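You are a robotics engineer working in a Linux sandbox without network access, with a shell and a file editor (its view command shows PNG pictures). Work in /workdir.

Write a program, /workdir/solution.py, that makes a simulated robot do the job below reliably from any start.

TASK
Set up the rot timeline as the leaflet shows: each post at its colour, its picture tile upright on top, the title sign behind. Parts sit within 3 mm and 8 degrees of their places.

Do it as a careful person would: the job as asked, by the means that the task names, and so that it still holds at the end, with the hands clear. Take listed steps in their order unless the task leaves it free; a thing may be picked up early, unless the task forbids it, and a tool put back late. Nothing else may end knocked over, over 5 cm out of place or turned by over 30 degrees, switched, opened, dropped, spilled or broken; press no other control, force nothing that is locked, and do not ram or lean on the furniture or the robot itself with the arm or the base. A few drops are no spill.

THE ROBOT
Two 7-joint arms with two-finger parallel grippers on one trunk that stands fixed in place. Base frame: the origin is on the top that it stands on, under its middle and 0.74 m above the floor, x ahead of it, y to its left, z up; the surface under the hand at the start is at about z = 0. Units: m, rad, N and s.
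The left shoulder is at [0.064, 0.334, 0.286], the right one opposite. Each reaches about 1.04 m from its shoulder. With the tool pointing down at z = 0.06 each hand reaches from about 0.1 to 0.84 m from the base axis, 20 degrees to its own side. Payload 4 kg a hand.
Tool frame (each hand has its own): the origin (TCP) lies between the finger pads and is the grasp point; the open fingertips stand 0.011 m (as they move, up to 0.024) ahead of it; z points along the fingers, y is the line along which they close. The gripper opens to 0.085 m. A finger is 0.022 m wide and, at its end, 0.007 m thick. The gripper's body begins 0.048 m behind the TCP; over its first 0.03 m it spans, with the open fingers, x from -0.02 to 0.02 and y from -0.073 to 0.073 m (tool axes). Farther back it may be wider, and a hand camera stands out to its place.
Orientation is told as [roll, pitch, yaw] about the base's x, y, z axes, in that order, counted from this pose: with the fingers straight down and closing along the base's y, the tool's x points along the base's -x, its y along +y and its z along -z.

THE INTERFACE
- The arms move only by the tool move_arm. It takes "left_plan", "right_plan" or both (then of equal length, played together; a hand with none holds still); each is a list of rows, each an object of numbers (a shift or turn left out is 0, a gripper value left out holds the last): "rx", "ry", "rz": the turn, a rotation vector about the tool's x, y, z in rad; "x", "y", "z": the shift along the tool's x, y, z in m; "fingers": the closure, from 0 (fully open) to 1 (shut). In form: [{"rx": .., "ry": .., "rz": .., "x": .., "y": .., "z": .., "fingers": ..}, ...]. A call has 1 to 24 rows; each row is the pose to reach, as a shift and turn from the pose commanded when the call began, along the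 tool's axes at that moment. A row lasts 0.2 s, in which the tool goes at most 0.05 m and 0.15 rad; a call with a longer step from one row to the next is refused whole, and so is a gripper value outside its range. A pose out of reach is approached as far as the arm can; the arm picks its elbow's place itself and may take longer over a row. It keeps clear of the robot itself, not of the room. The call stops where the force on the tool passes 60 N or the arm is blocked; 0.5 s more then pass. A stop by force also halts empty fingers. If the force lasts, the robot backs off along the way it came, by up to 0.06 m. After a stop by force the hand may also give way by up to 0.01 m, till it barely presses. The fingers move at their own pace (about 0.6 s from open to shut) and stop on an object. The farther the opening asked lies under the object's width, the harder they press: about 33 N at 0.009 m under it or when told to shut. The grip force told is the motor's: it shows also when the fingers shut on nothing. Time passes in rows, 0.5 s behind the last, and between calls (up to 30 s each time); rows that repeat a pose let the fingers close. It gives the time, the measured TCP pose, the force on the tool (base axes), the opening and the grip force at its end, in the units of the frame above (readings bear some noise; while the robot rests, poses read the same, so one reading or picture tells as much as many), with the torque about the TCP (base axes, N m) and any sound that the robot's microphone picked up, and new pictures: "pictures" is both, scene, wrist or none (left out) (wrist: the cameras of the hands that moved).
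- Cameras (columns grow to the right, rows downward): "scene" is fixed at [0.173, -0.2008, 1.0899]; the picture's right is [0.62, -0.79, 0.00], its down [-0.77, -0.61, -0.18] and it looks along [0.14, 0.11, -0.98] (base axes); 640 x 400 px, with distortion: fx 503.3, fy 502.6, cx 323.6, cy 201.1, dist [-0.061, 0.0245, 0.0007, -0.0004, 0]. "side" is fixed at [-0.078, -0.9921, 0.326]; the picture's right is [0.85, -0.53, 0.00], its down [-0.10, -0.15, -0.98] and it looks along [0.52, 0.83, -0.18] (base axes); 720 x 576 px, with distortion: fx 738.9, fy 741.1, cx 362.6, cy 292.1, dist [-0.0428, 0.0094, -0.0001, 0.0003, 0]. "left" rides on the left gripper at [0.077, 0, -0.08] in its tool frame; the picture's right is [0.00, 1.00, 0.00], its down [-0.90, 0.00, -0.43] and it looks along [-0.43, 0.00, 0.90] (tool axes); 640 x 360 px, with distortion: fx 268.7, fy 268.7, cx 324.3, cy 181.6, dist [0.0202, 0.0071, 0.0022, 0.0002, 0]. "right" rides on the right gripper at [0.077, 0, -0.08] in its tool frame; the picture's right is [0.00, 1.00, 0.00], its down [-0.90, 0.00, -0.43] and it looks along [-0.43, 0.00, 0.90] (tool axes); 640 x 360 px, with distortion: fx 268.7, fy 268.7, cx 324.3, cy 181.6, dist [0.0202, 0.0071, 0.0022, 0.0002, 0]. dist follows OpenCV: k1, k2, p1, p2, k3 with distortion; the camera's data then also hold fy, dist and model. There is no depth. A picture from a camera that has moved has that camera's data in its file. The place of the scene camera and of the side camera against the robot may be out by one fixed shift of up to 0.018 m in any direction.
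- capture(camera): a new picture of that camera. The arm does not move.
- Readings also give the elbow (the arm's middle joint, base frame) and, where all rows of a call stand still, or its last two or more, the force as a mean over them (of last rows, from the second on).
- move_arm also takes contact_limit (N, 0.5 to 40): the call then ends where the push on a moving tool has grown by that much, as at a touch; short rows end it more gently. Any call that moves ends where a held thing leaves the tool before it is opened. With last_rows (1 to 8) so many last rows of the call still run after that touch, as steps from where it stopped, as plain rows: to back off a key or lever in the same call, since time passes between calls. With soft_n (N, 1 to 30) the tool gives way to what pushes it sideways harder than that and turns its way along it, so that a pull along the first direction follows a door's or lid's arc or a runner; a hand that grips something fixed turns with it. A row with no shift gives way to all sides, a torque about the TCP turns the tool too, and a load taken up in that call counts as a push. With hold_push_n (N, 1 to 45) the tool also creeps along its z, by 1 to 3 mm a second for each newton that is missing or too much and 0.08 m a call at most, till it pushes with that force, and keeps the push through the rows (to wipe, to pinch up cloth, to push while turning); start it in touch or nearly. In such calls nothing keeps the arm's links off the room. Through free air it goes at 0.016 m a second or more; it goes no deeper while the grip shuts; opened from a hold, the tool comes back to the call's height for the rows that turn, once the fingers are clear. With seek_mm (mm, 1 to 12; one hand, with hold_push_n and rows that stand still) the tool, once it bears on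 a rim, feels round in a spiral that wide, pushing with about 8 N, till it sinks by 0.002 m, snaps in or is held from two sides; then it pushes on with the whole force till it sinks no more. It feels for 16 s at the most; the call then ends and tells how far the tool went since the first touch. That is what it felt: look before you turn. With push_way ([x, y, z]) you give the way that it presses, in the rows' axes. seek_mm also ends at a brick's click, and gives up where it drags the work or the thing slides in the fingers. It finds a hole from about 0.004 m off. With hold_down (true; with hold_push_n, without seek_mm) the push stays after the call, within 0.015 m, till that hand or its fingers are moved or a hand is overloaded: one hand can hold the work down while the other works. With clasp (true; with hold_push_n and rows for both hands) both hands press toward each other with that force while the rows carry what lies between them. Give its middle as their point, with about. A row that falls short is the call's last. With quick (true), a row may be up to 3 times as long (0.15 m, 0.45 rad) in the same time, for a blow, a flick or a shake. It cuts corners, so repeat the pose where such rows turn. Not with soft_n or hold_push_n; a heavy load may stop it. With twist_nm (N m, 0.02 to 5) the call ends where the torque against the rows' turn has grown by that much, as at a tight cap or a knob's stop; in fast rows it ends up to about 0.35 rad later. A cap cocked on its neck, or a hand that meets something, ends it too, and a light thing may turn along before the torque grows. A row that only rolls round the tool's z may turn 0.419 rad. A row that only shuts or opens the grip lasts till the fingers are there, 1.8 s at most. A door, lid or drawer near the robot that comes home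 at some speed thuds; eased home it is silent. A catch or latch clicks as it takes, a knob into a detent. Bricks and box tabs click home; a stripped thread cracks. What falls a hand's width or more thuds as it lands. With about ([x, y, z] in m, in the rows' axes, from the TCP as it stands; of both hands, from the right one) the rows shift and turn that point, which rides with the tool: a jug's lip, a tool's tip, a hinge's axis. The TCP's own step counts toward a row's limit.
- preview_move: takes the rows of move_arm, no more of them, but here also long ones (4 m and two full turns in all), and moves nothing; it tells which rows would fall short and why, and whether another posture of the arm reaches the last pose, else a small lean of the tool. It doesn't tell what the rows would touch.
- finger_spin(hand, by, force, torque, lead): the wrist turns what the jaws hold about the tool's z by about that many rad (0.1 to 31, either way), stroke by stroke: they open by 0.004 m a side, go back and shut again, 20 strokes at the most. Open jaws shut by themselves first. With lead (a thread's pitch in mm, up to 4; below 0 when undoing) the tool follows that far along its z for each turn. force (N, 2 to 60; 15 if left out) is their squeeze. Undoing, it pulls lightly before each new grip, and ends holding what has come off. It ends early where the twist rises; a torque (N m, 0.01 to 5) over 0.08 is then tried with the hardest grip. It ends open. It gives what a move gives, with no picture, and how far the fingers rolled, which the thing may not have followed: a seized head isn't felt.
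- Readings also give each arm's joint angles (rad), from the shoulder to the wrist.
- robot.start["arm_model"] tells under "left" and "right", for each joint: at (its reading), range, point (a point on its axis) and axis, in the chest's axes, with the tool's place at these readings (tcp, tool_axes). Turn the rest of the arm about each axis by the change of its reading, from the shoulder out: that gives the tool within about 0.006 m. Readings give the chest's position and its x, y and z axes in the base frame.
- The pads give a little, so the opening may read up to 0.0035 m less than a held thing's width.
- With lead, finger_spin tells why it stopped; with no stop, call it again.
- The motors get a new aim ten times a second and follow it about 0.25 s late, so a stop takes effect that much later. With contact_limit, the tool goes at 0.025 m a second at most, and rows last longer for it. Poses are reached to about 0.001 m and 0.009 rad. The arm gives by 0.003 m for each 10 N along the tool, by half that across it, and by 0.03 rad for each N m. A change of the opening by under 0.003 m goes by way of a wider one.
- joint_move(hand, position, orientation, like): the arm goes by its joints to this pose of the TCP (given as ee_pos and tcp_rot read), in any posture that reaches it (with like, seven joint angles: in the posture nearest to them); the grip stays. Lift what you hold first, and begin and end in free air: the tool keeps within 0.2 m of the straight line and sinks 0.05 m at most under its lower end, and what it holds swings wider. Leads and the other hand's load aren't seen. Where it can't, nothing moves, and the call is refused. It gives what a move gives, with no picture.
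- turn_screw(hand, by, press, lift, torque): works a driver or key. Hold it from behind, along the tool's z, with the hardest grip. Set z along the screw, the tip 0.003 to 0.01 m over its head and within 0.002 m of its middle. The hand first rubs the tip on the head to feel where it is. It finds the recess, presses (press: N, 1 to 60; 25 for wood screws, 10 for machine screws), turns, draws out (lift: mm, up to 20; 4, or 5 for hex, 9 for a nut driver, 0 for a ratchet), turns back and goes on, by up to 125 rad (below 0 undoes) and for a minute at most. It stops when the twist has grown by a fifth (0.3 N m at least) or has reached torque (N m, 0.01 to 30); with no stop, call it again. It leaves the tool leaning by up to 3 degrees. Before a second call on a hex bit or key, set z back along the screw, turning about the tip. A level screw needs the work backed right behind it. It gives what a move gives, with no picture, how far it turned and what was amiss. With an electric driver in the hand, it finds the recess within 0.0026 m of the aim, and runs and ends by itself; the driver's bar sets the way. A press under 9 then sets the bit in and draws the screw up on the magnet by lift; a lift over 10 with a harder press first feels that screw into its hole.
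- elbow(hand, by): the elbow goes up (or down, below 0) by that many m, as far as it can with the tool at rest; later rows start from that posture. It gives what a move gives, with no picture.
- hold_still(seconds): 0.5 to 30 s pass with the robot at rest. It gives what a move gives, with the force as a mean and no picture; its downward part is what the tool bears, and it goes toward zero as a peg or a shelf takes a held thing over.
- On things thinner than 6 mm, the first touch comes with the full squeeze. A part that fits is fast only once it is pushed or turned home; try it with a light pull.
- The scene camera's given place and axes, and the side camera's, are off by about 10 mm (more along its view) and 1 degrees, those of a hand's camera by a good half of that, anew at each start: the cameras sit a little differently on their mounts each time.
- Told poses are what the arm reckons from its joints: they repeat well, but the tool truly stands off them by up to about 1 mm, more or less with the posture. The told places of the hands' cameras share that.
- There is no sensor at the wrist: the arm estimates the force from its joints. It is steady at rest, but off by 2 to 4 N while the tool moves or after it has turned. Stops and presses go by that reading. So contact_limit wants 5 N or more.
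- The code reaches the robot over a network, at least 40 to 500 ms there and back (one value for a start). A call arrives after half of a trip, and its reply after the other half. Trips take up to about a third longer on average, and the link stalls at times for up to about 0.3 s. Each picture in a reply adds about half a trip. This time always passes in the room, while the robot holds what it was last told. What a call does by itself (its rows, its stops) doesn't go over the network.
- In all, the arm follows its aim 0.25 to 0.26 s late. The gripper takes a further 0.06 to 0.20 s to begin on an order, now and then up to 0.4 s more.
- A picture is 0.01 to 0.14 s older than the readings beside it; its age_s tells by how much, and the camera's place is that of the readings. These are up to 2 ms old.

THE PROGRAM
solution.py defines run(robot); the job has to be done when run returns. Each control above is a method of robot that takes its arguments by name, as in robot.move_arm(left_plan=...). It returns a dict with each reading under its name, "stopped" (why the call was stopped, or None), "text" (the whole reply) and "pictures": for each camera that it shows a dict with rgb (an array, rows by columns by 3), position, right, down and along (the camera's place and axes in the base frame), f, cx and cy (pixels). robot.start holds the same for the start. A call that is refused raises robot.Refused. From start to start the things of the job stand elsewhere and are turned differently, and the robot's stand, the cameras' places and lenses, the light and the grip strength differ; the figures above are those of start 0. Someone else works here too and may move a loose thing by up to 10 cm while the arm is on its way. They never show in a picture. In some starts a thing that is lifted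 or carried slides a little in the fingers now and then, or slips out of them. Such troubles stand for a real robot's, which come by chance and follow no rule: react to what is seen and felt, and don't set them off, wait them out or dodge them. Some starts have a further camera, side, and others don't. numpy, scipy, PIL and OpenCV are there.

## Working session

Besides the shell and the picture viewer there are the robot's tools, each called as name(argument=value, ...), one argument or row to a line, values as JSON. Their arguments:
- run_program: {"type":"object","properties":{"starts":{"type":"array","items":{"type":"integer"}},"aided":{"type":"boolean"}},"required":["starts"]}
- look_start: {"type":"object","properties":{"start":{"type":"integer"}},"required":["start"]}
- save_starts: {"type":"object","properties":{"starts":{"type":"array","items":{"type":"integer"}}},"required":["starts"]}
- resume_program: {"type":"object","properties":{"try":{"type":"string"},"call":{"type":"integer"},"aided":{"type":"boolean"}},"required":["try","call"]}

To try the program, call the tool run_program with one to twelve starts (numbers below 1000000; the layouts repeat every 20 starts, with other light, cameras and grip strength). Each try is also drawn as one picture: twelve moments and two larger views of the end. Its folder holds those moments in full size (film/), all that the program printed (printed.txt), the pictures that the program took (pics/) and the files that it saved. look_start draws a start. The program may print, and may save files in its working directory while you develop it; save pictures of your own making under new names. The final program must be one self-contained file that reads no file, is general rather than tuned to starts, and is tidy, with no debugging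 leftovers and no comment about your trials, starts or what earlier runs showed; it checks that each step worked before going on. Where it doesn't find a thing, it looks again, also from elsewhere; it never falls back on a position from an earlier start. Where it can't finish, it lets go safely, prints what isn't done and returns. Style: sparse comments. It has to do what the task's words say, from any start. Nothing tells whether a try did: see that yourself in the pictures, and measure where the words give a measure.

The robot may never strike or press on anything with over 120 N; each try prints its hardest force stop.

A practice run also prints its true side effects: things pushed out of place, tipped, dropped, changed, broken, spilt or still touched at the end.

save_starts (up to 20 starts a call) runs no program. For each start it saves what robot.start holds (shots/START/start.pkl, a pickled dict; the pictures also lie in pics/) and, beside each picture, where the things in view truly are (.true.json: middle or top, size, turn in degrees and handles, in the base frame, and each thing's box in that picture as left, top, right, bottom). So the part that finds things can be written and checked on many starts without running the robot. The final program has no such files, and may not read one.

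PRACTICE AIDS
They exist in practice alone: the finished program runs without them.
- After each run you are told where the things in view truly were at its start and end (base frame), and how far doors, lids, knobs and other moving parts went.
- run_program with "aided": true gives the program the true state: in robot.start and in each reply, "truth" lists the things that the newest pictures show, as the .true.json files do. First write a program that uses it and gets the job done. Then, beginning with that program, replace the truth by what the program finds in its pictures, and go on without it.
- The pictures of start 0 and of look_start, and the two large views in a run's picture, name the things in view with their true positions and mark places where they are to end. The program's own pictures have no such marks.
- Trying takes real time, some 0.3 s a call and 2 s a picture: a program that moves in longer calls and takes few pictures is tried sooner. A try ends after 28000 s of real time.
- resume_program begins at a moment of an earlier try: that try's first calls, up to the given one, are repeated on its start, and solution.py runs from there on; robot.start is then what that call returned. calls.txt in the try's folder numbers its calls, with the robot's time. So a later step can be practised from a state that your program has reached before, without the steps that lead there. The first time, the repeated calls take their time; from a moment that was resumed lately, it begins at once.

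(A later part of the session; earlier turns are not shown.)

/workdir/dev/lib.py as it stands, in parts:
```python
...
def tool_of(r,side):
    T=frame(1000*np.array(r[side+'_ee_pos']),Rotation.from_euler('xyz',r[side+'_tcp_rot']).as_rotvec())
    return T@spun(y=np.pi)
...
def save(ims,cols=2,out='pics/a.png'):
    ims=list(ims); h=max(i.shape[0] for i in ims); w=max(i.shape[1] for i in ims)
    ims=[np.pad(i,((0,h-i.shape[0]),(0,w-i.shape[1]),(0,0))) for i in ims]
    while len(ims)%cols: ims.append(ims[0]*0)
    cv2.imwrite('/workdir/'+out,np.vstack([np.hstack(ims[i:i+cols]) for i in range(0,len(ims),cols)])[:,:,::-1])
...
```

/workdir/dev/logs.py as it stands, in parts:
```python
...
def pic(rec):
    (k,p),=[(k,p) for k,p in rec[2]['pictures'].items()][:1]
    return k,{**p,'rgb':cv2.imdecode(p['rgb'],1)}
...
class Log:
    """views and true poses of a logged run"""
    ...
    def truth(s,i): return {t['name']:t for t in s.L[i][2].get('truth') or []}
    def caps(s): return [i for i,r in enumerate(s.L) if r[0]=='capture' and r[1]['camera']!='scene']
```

```bash
cd /workdir && sed -n '1285,1311p;1383,1391p;1601,1610p' runs/017_start81/debug.txt | grep -v likeness | cut -c1-190; echo; sed -n '796,803p;879,985p' runs/017_start81/debug.txt | grep -v "likeness\|  go " | cut -c1-170 | tail -70
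```

```text
[778 1252] examine -> True
[778 1252] sits False [  94.36  -33.27 -134.69]
[778 1252] == bring blue tile 
[778 1252] grip right pass [ 333.63 -182.74   31.23] [-0. -0. -1.] (40, 48)
[779 1260]       open r 48 -> 48.0
[780 1261]       go r [ 333.6 -182.7  108.1] err [-0.  -0.2 -0.2] [ 2. -4.  2.]  q [ 1.2  0.4  0.9  2.3 -0.5  0.7  0.1] w 48.0
[781 1262]       go r [ 333.6 -182.7   71.2] err [0.4 0.4 0.2] [ 3.  2. -2.]  q [ 1.   0.5  0.7  2.3 -0.7  0.6  0.2] w 48.0
[782 1264]       go r [ 333.6 -182.7   41.2] err [ 0.2 -0.1  0.8] [-5. -2. -1.]  q [ 1.   0.6  0.6  2.3 -0.8  0.5  0.3] w 48.0
[783 1265]       go r [ 333.6 -182.7   36.2] err [-0.1  0.2  1.1] [ 0. -0. -1.]  q [ 0.9  0.6  0.6  2.3 -0.8  0.4  0.3] w 48.3
[784 1267]       go r [ 333.6 -182.7   25.2] err [-0.5  0.3 12. ] [-5.  0. -1.] touch q [ 0.9  0.6  0.6  2.3 -0.8  0.5  0.3] w 48.0
[784 1267] TROUBLE the hand met something on its way to the blue tile
[785 1268]       go r [ 333.1 -182.2   87.2] err [ 0.2 -1.9 -0.2] [ 8.  3. -0.]  q [ 1.1  0.5  0.8  2.3 -0.6  0.6  0.2] w 48.0
[785 1268] == find blue tile 
[819 1327] grip right pass [ 333.6  -182.82   31.59] [-0. -0. -1.] (40, 48)
[820 1337]       open r 48 -> 48.0
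[821 1338]       go r [ 333.6 -182.8  108.2] err [ 0.4  0.1 -0.7] [-1.  0. -1.]  q [ 0.8  0.4  0.4  2.2 -0.2  0.6 -0.3] w 48.0
[822 1339]       go r [ 333.6 -182.8   71.6] err [-0.5 -0.5  0.3] [-1.  2. -1.]  q [ 0.7  0.4  0.3  2.3 -0.3  0.5 -0.2] w 48.0
[823 1341]       go r [ 333.6 -182.8   41.6] err [0.8 0.1 0.1] [-2.  0. -2.]  q [ 0.7  0.5  0.2  2.3 -0.4  0.3 -0.1] w 48.0
[824 1342]       go r [ 333.6 -182.8   36.6] err [-0.5  0.8  0.7] [-2. -4.  9.]  q [ 0.7  0.5  0.2  2.3 -0.4  0.3 -0.1] w 48.0
[825 1344]       go r [ 333.6 -182.8   25.6] err [-0.5  0.8 11.7] [-0. -4. 10.] touch q [ 0.7  0.5  0.2  2.3 -0.4  0.3 -0.1] w 47.7
[825 1344] TROUBLE the hand met something on its way to the blue tile
[826 1345]       go r [ 332.9 -182.    87.3] err [-0.6 -0.8  0.8] [ 2. -1. -1.]  q [ 0.8  0.4  0.3  2.3 -0.3  0.5 -0.2] w 48.0
[924 1524] grip right pass [ 353.84 -146.4    31.19] [-0. -0. -1.] (40, 48)
[925 1531]       open r 48 -> 48.0
[926 1533]       go r [ 353.8 -146.4  107.9] err [ 0.3 -0.2  0.2] [ 2.  7. -3.]  q [ 0.9  0.4  0.4  2.1 -0.3  0.7 -0.3] w 48.0
[927 1534]       go r [ 353.8 -146.4   71.2] err [ 0.3 -0.1 -0.6] [-0. -3. -3.]  q [ 0.8  0.5  0.4  2.2 -0.3  0.5 -0.2] w 48.0
[928 1536]       go r [ 353.8 -146.4   41.2] err [-0.2 -0.8  0.1] [-0. -1.  5.]  q [ 0.8  0.6  0.3  2.2 -0.4  0.4 -0.2] w 48.0
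[929 1537]       go r [ 353.8 -146.4   36.2] err [0.1 0.4 0.1] [-0. -4. -3.]  q [ 0.8  0.6  0.3  2.2 -0.4  0.4 -0.2] w 48.0
[930 1540]       go r [ 353.8 -146.4   25.2] err [0.2 0.7 3.8] [-0. -2. -3.] touch q [ 0.8  0.6  0.3  2.2 -0.4  0.4 -0.2] w 48.0
[931 1541]       open r 0 -> 40.0
[932 1543]       go r [ 353.8 -145.6   54.4] err [ 0.5 -0.3 -1.2] [-0. -2.  2.]  q [ 0.8  0.5  0.3  2.2 -0.4  0.5 -0.2] w 40.0
[932 1543] == hand_over right 

[498 800] == follow_kit 
[558 884] == examine red tile  
[559 889]       open r 10 -> 9.9
[568 902]    guess 0.36 [237. -13.  40.] up [ 0.01 -0.95  0.3 ] n [ 0.97 -0.06 -0.23]
[568 902]    guess 0.28 [239.  -8.  89.] up [-0.7   0.67  0.22] n [-0.68 -0.73  0.07]
[568 902]    guess 0.26 [235. -20.  59.] up [0.22 0.22 0.95] n [ 0.29 -0.95  0.15]
[568 902]    guess 0.24 [247. -12.  39.] up [-0.12  0.17  0.98] n [-0.97  0.18 -0.15]
[568 902]    guess 0.24 [245.  -4. 105.] up [ 0.22 -0.05  0.97] n [ 0.59  0.8  -0.1 ]
[568 902]    guess 0.24 [246.  21. 121.] up [-0.03  0.17  0.99] n [ 0.9   0.43 -0.05]
[568 902]    guess 0.23 [242.   1.  99.] up [ 0.22 -0.07  0.97] n [ 0.77 -0.6  -0.21]
[568 902]    guess 0.22 [237. -15.  32.] up [ 0.19 -0.98 -0.01] n [ 0.06  0.02 -1.  ]
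[568 902]    align red tile q 0.25 [-0.19 -1.73 -1.67] [-3.74 -0.07 -4.21] true d=[  63.47 -582.07  -66.53] yaw -127.0 tilt 79
[568 902]    align red tile q 0.17 [-0.04  0.91 -1.58] [ 0.57 -1.13 -1.56] true d=[  62.16 -580.87  -66.95] yaw -127.0 tilt 79
[568 902]    align red tile q 0.41 [ 5.03 -3.51 -1.21] [-4.4  -0.89 -5.71] true d=[  70.32 -565.21  -39.89] yaw -127.0 tilt 79
[568 902]    align red tile q 0.43 [ 0.23 -0.13 -0.48] [-0.69  0.11 -0.73] true d=[  70.53 -564.85  -39.54] yaw -127.0 tilt 79
[568 902]    align red tile q 0.30 [-7.44  0.67 -1.16] [  3.74   3.51 -22.02] true d=[  64.29 -609.61 -100.1 ] yaw -127.0 tilt 79
[568 902]    align red tile q 0.32 [-0.05  0.05 -0.34] [ 0.51  0.1  -0.64] true d=[  64.36 -609.61  -99.76] yaw -127.0 tilt 79
[568 902]    align red tile q 0.31 [-0.92  2.59 -2.24] [ 1.02 -4.25 -0.16] true d=[  63.75 -578.55  -12.87] yaw -127.0 tilt 79
[568 902]    align red tile q 0.31 [-0.11  0.08 -0.05] [ 0.08 -0.88  0.15] true d=[  63.69 -578.62  -12.98] yaw -127.0 tilt 79
[568 902] examine -> False
[568 902] == examine red tile  
[569 908]       open r 10 -> 9.9
[583 925]    guess 0.42 [237. -53.  56.] up [-0.51 -0.6   0.62] n [-0.73  0.68  0.06]
[583 925]    guess 0.41 [234. -53.  56.] up [-0.37 -0.66  0.66] n [ 0.79 -0.59 -0.16]
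[583 925]    guess 0.41 [255. -58.  46.] up [0.16 0.04 0.99] n [ 0.8   0.58 -0.16]
[583 925]    guess 0.41 [248. -63.  54.] up [ 0.11 -0.94  0.32] n [ 0.88 -0.06 -0.47]
[583 925]    guess 0.41 [253. -61.  54.] up [0.26 0.06 0.96] n [-0.85 -0.46  0.26]
[583 925]    guess 0.39 [258. -57.  51.] up [-0.59  0.8   0.06] n [-0.79 -0.6   0.16]
[583 925]    guess 0.39 [231. -34.  93.] up [0.55 0.05 0.83] n [-0.83 -0.07  0.55]
[583 925]    guess 0.3 [249. -63.  38.] up [ 0.26 -0.95  0.15] n [ 0.8   0.13 -0.59]
[583 925]    align red tile q 0.35 [-3.73  1.26 -0.24] [3.8  8.03 4.49] true d=[  64.18 -534.62  -35.1 ] yaw -127.0 tilt 79
[583 925]    align red tile q 0.36 [-0.29  0.74  0.31] [1.04 0.02 0.86] true d=[  64.49 -533.88  -34.78] yaw -127.0 tilt 79
[583 925]    align red tile q 0.22 [-3.51  0.44  1.34] [-2.15 -7.78 -2.9 ] true d=[  50.67 -531.68  -27.71] yaw -127.0 tilt 79
[583 925]    align red tile q 0.21 [-0.97 -0.53  0.19] [-2.04 -3.64  0.1 ] true d=[  51.18 -530.7   -27.91] yaw -127.0 tilt 79
[583 925]    align red tile q 0.44 [-9.14  1.03  3.08] [12.85  3.7  -0.75] true d=[  62.29 -525.97  -40.01] yaw -127.0 tilt 79
[583 925]    align red tile q 0.43 [ 0.01  0.04 -0.17] [0.57 0.11 0.11] true d=[  62.27 -526.14  -40.03] yaw -127.0 tilt 79
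[583 925]    align red tile q 0.20 [ 3.32 -2.4   0.39] [-3.04  9.01  1.7 ] true d=[  54.15 -530.74  -35.8 ] yaw -127.0 tilt 79
[583 925]    align red tile q 0.19 [ 0.18 -0.93 -0.31] [ 0.78  1.32 -0.04] true d=[  54.8  -531.49  -35.62] yaw -127.0 tilt 79
[583 925]    align red tile q 0.19 [ 4.44  1.34 -3.47] [ 2.79 -1.2  -5.83] true d=[  46.24 -528.86  -33.24] yaw -127.0 tilt 79
[583 925]    align red tile q 0.23 [ 3.53 -0.14  2.45] [ 0.16  5.9  -0.51] true d=[  50.53 -528.8   -33.32] yaw -127.0 tilt 79
[583 925] examine -> False
[584 932]       open r 10 -> 9.9
[599 948]    guess 0.46 [213.   1.  45.] up [ 0.3  -0.12  0.95] n [ 0.91  0.34 -0.24]
[599 948]    guess 0.42 [228. -14.  42.] up [-0.32  0.95 -0.04] n [ 0.92  0.3  -0.25]
[599 948]    guess 0.4 [210. -11.  37.] up [ 0.26 -0.04  0.96] n [ 0.89  0.41 -0.22]
[599 948]    guess 0.33 [218. -31.  49.] up [ 0.58 -0.06  0.81] n [-0.69 -0.56  0.45]
[599 948]    guess 0.33 [224. -43.  46.] up [ 0.9  -0.41  0.16] n [ 0.44  0.84 -0.32]
[599 948]    guess 0.25 [214. -81.  33.] up [-0.04 -0.92  0.4 ] n [ 0.54 -0.35 -0.76]
[599 948]    guess 0.24 [167.  28.  32.] up [ 0.59 -0.19  0.79] n [-0.57 -0.79  0.24]
[599 948]    guess 0.23 [220. -34. 111.] up [ 0.01 -1.    0.01] n [-0.26 -0.01 -0.97]
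[599 948] == examine red tile  
[600 954]       open r 10 -> 9.9
[612 968]    guess 0.42 [226. -37.  40.] up [-0.83  0.54  0.11] n [-0.47 -0.8   0.38]
[612 968]    guess 0.4 [227. -34.  43.] up [ 0.85 -0.53 -0.05] n [ 0.48  0.8  -0.37]
[612 968]    guess 0.38 [218. -31.  52.] up [ 0.08 -0.99  0.14] n [ 0.92  0.02 -0.38]
[612 968]    guess 0.38 [226. -28.  40.] up [0.19 0.06 0.98] n [ 0.42  0.9  -0.14]
[612 968]    guess 0.34 [224. -25.  54.] up [0.38 0.93 0.03] n [-0.85  0.34  0.4 ]
[612 968]    guess 0.33 [231. -35.  51.] up [0.3  0.2  0.93] n [ 0.07 -0.98  0.19]
[612 968]    guess 0.31 [205. -15.  43.] up [0.25 0.1  0.96] n [-0.6  -0.76  0.24]
[612 968]    guess 0.3 [224. -31.  35.] up [ 0.9  -0.38  0.23] n [ 0.39  0.43 -0.82]
[612 968]    align red tile q 0.69 [ 0.04  1.57 -0.11] [ 5.63 -1.19  2.51] true d=[  84.68 -560.3   -33.32] yaw -127.0 tilt 79
[612 968]    align red tile q 0.67 [-0.01  0.41  0.04] [ 0.16 -0.06  0.1 ] true d=[  84.55 -560.28  -33.7 ] yaw -127.0 tilt 79
[612 968]    align red tile q 0.44 [-0.03 -0.16 -0.15] [ 5.01  2.73 -1.21] true d=[  79.48 -566.36  -33.42] yaw -127.0 tilt 79
[612 968]    align red tile q 0.45 [ 0.02  0.27 -0.69] [-1.73  0.16  0.32] true d=[  79.61 -565.69  -33.7 ] yaw -127.0 tilt 79
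[612 968] examine -> True
[612 968] sits False [-22.02   7.39 -63.14]
[612 968] == bring red tile 
[612 968] TROUBLE the red tile has to wait for more room
[612 968] set_up -> None
[612 968] == set_up purple tile 
```

```bash
cd /workdir/dev && cat > t22.py <<'E'
from t6 import *
G=Log('017_start81'); caps=[j for j in G.caps() if 766<j<=778]
print(G.base['right'], G.truth(caps[-1]).get('cracked cup tile'))
for i in (782,783,784): print(G.L[i][2]['text'][:400]); print(tool_of(G.L[i][2],'right'))
save([pic(G.L[j])[1]['rgb'] for j in caps],2)
E
python3 t22.py
```

```text
[[  1.    -0.     0.   239.27]
 [  0.     1.     0.   -10.76]
 [  0.     0.     1.     0.  ]
 [  0.     0.     0.     1.  ]] {'name': 'cracked cup tile', 'centre': [0.334, -0.183, 0.01], 'size': [0.04, 0.003, 0.04], 'yaw': -91.0, 'tilt': 90, 'foot_top_z': [0.008, 0.011]}
time_s: 1264.3
left_ee_pos: [0.2881, 0.569, 0.2195]
left_tcp_rot: [-0.002, 0.0, 1.573]
left_force: [2.5, -1.5, 0.5]
left_moment: [0.14, 0.44, 0.16]
left_opening: 0.0152
left_grip_force: 0.0
left_joint angles: [-0.094, 0.194, 0.85, 2.012, -0.173, 1.007, 2.595]
left_elbow: [0.1448, 0.346, 0.6981]
right_ee_pos: [0.3338, -0.1828, 0.042]
right_tcp_rot: [0.005, 0.002, 3.121]
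right_force: [-0.3, 1.5, 1.8
[[   1.     -0.02    0.    333.8 ]
 [  -0.02   -1.     -0.01 -182.8 ]
 [   0.      0.     -1.     42.  ]
 [   0.      0.      0.      1.  ]]
time_s: 1265.3
left_ee_pos: [0.2881, 0.569, 0.2195]
left_tcp_rot: [-0.002, 0.0, 1.573]
left_force: [3.1, -2.4, 0.1]
left_moment: [0.23, 0.6, 0.12]
left_opening: 0.0152
left_grip_force: 0.1
left_joint angles: [-0.094, 0.194, 0.85, 2.012, -0.173, 1.007, 2.595]
left_elbow: [0.1448, 0.346, 0.6981]
right_ee_pos: [0.3335, -0.1825, 0.0373]
right_tcp_rot: [0.0, 0.0, 3.121]
right_force: [-0.5, 1.1, 8.5]
ri
[[   1.     -0.02   -0.    333.5 ]
 [  -0.02   -1.      0.   -182.5 ]
 [  -0.      0.     -1.     37.3 ]
 [   0.      0.      0.      1.  ]]
time_s: 1266.7
left_ee_pos: [0.2881, 0.5691, 0.2195]
left_tcp_rot: [-0.002, 0.0, 1.573]
left_force: [2.4, -2.9, -0.6]
left_moment: [0.3, 0.5, 0.09]
left_opening: 0.0152
left_grip_force: 0.0
left_joint angles: [-0.094, 0.194, 0.85, 2.012, -0.173, 1.007, 2.595]
left_elbow: [0.1448, 0.346, 0.6981]
right_ee_pos: [0.3331, -0.1824, 0.0372]
right_tcp_rot: [0.005, 0.0, 3.121]
right_force: [-0.8, 2.1, 2.2]
[[   1.     -0.02   -0.    333.1 ]
 [  -0.02   -1.     -0.   -182.4 ]
 [  -0.      0.     -1.     37.2 ]
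 [   0.      0.      0.      1.  ]]
```

View /workdir/pics/a.png

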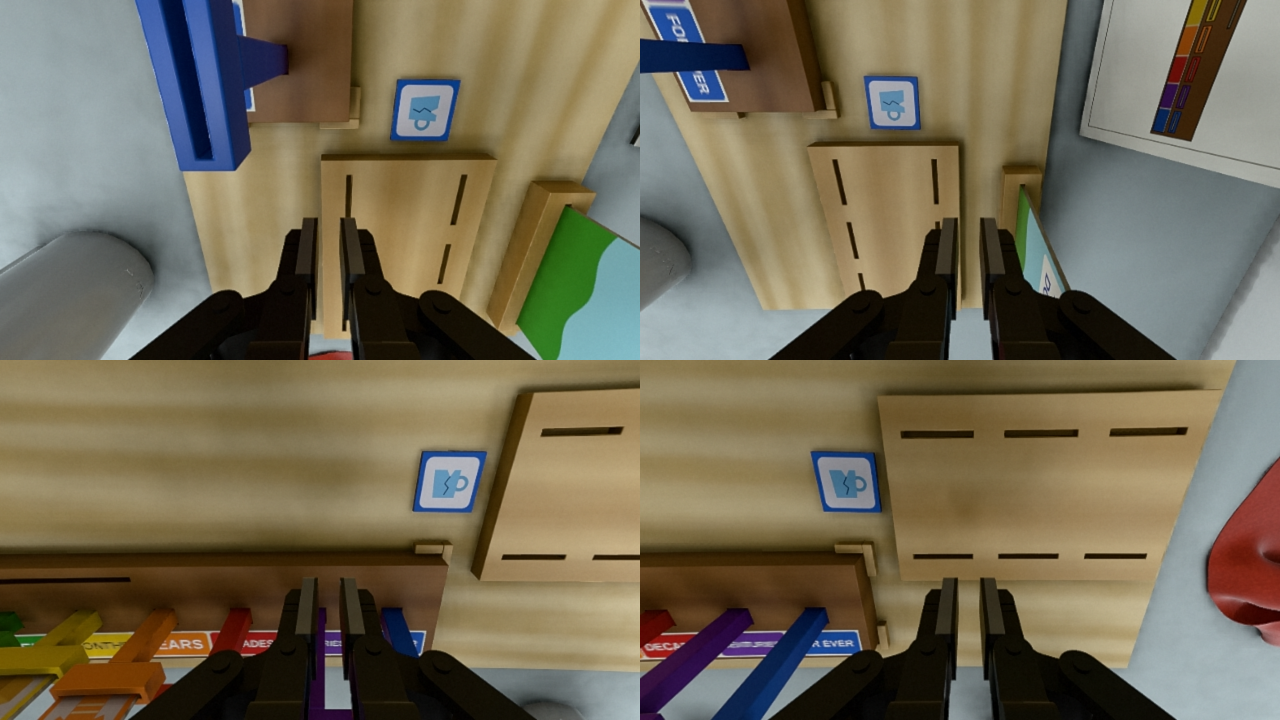

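```bash
cd /workdir; cat runs/017_start90/printed.txt; grep -n "== \|TROUBLE\|HARD\|grip " runs/017_start90/debug.txt | grep -n -A14 "HARD red tile\|HARD green post" | cut -c1-150; grep -n -B8 "met something" runs/017_start90/debug.txt | head -30 | cut -c1-160;  grep -n -B8 "met something" runs/017_start85/debug.txt | head -10 | cut -c1-160
```

```text
the green post was dropped on purpose
the hand met something on its way to the green post
the hand met something on its way to the green post
the hand met something on its way to the green post
the green post has to wait for more room
the green tile was dropped on purpose
the red tile was dropped on purpose
the red tile is hemmed in
the purple tile was dropped on purpose
the blue tile was dropped on purpose
the red tile is hemmed in
the red tile is hemmed in
the red tile is hemmed in
the red tile is hemmed in
the red tile is hemmed in
the red tile is hemmed in
not done: red tile, title sign
cpu 367 calls 1234 time 2500.2
6:93:[61 117] HARD green post 32.578758278685505
7-96:[63 120] TROUBLE the green post was dropped on purpose
8-98:[64 121] == find green post 
9-99:[64 121] == follow_kit 
10-117:[77 144] == examine green post  
11-146:[87 175] == bring green post 
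12-147:[87 175] grip left lay [366.46 144.11  32.21] [ 0. -0. -1.] (48, 56)
13-152:[91 198] TROUBLE the hand met something on its way to the green post
14-154:[92 199] == find green post 
15-155:[92 199] == follow_kit 
16-173:[105 225] == examine green post  
17-202:[115 255] == bring green post 
18-203:[115 255] grip left lay [366.36 144.29  32.39] [ 0.  0. -1.] (48, 56)
19-208:[119 278] TROUBLE the hand met something on its way to the green post
20-210:[120 280] == find green post 
--
135:1169:[664 1398] HARD red tile 10.187211154130582
136-1172:[666 1400] TROUBLE the red tile was dropped on purpose
137-1174:[667 1402] == find red tile 
138-1175:[667 1402] == follow_kit 
139-1200:[687 1436] == examine red tile  
140-1242:[700 1462] == bring red tile 
141-1243:[700 1462] == drag red tile 
142-1244:[700 1462] TROUBLE the red tile is hemmed in
143-1246:[700 1462] == set_up purple tile 
144-1248:[701 1472] == sight purple tile 
145-1255:[704 1477] == bring purple tile 
146-1256:[704 1477] grip right place [ 415.71 -193.86   55.3 ] [ 0. -0. -1.] (3, 19)
147-1265:[712 1491] == insert right purple tile
148-1270:[716 1498] HARD purple tile 76.26866651995918
149-1273:[718 1501] TROUBLE the purple tile was dropped on purpose
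144-[87 175] examine -> True
145-[87 175] sits False [ 68.97 -23.4  -24.23]
146-[87 175] == bring green post 
147-[87 175] grip left lay [366.46 144.11  32.21] [ 0. -0. -1.] (48, 56)
148-[88 190]       open l 56 -> 56.4
149-[89 193]       go l [366.5 144.1 112.7] err [-0.8 -1.3  0.5] [ 4. -0. -1.]  q [ 0.3  0.4 -0.3  2.1  0.2  0.7  0.2] w 56.4
150-[90 195]       go l [366.5 144.1  72.2] err [-0.6 -0.2 -0.6] [ 4. -0. -1.]  q [ 0.3  0.5 -0.3  2.1  0.3  0.5  0.2] w 56.4
151-[91 198]       go l [366.5 144.1  35.2] err [1.  0.6 7.9] [-5.  8. -1.] touch q [ 0.4  0.6 -0.2  2.1  0.3  0.4  0.2] w 56.4
152:[91 198] TROUBLE the hand met something on its way to the green post
--
200-[115 255] examine -> True
201-[115 255] sits False [ 68.88 -23.23 -24.06]
202-[115 255] == bring green post 
203-[115 255] grip left lay [366.36 144.29  32.39] [ 0.  0. -1.] (48, 56)
204-[116 270]       open l 56 -> 55.5
205-[117 274]       go l [366.4 144.3 118.5] err [-0.9  0.1  0.5] [-7.  1.  1.]  q [ 0.1  0.5 -0.5  2.1  0.3  0.7  0.1] w 55.5
206-[118 275]       go l [366.4 144.3  72.4] err [-0.3 -0.4 -0.8] [ 1. -2.  2.]  q [ 0.2  0.6 -0.4  2.1  0.4  0.6  0. ] w 55.5
207-[119 278]       go l [366.4 144.3  35.4] err [0.6 0.4 8.3] [-1. -3.  2.] touch q [ 0.3  0.6 -0.4  2.1  0.5  0.5 -0. ] w 55.5
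208:[119 278] TROUBLE the hand met something on its way to the green post
--
259-[144 335] examine -> True
260-[144 335] sits False [ 68.9  -23.28 -23.88]
261-[144 335] == bring green post 
262-[144 335] grip left lay [366.39 144.23  32.57] [ 0. -0. -1.] (48, 56)
263-[145 352]       open l 56 -> 55.5
264-[146 354]       go l [366.4 144.2 117.3] err [-0.1  0.6  0.3] [-1.  2. -6.]  q [ 0.4  0.4 -0.1  2.1  0.1  0.7  0.4] w 56.1
265-[147 356]       go l [366.4 144.2  72.6] err [ 0.2 -0.6 -0.7] [-1.  4.  6.]  q [ 0.5  0.5 -0.1  2.1  0.1  0.5  0.3] w 55.5
266-[148 359]       go l [366.4 144.2  35.6] err [ 0.6 -0.2  7.9] [-3.  4. -3.] touch q [ 0.5  0.6 -0.1  2.1  0.1  0.4  0.3] w 56.1
267:[148 359] TROUBLE the hand met something on its way to the green post
1325-[782 1264] == bring blue tile 
1326-[782 1264] grip right pass [ 337.62 -230.16   31.64] [-0. -0. -1.] (40, 48)
1327-[783 1272]       open r 48 -> 48.0
1328-[784 1274]       go r [ 337.6 -230.2  108. ] err [-0.4 -0.9  0. ] [-3.  3. -0.]  q [ 0.9  0.4  0.7  2.3 -0.4  0.6  0.2] w 48.0
1329-[785 1275]       go r [ 337.6 -230.2   71.6] err [ 0.1 -0.3  0.4] [ 4. -2. -1.]  q [ 0.8  0.5  0.6  2.3 -0.5  0.5  0.3] w 48.0
1330-[786 1277]       go r [ 337.6 -230.2   41.6] err [ 0.8  0.1 -0.5] [ 5. -2. -1.]  q [ 0.7  0.5  0.4  2.4 -0.7  0.4  0.4] w 48.0
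1331-[787 1278]       go r [ 337.6 -230.2   36.6] err [-0.6 -0.1  0.8] [-5.  5. -1.]  q [ 0.7  0.6  0.4  2.4 -0.7  0.4  0.4] w 48.0
1332-[788 1279]       go r [ 337.6 -230.2   25.6] err [-0.6  0.7 11.6] [-7.  5. -0.] touch q [ 0.7  0.6  0.4  2.4 -0.7  0.4  0.4] w 48.0
1333:[788 1279] TROUBLE the hand met something on its way to the blue tile
--
```

```bash
cd /workdir/dev && cat > t22.py <<'E'
from t6 import *
G=Log('017_start90'); caps=[j for j in G.caps() if 77<j<=87][-2:]+[j for j in G.caps() if 687<j<=700]
print(G.truth(caps[0]).get('green post'), G.truth(caps[-1]).get('tin can tile'))
print(tool_of(G.L[91][2],'left'),G.base['left'])
save([pic(G.L[j])[1]['rgb'] for j in caps],2)
E
python3 t22.py; sed -n 1225,1243p ../runs/017_start90/debug.txt | grep -v likeness | cut -c1-170
```

```text
{'name': 'green post', 'centre': [0.359, 0.157, 0.015], 'size': [0.048, 0.014, 0.048], 'yaw': -147.0, 'tilt': 90, 'foot_top_z': [0.008, 0.022]} {'name': 'tin can tile', 'centre': [0.299, -0.028, 0.05], 'size': [0.04, 0.003, 0.04], 'yaw': -88.0, 'tilt': 0, 'foot_top_z': [0.03, 0.07]}
[[  0.54  -0.84  -0.01 367.5 ]
 [ -0.84  -0.54  -0.   144.7 ]
 [ -0.     0.01  -1.    43.1 ]
 [  0.     0.     0.     1.  ]] [[  1.    -0.     0.   288.9 ]
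 [  0.     1.     0.    40.88]
 [  0.     0.     1.     0.  ]
 [  0.     0.     0.     1.  ]]
[700 1462]    align red tile q 0.41 [-0.    0.16  0.02] [-0.14 -0.35  0.01] true d=[ 8.71  2.37 -4.6 ] yaw -88.0 tilt 0
[700 1462]    align red tile q 0.47 [-2.45  2.19  2.8 ] [-1.24 -0.31  7.22] true d=[ 18.58 -16.68  -5.1 ] yaw -88.0 tilt 0
[700 1462]    align red tile q 0.45 [-0.06 -0.01  0.18] [0.18 0.14 0.19] true d=[ 18.57 -16.63  -5.29] yaw -88.0 tilt 0
[700 1462] examine -> True
[700 1462] sits False [ 10.01 -40.95 -66.63]
[700 1462] == bring red tile 
[700 1462] == drag red tile 
```

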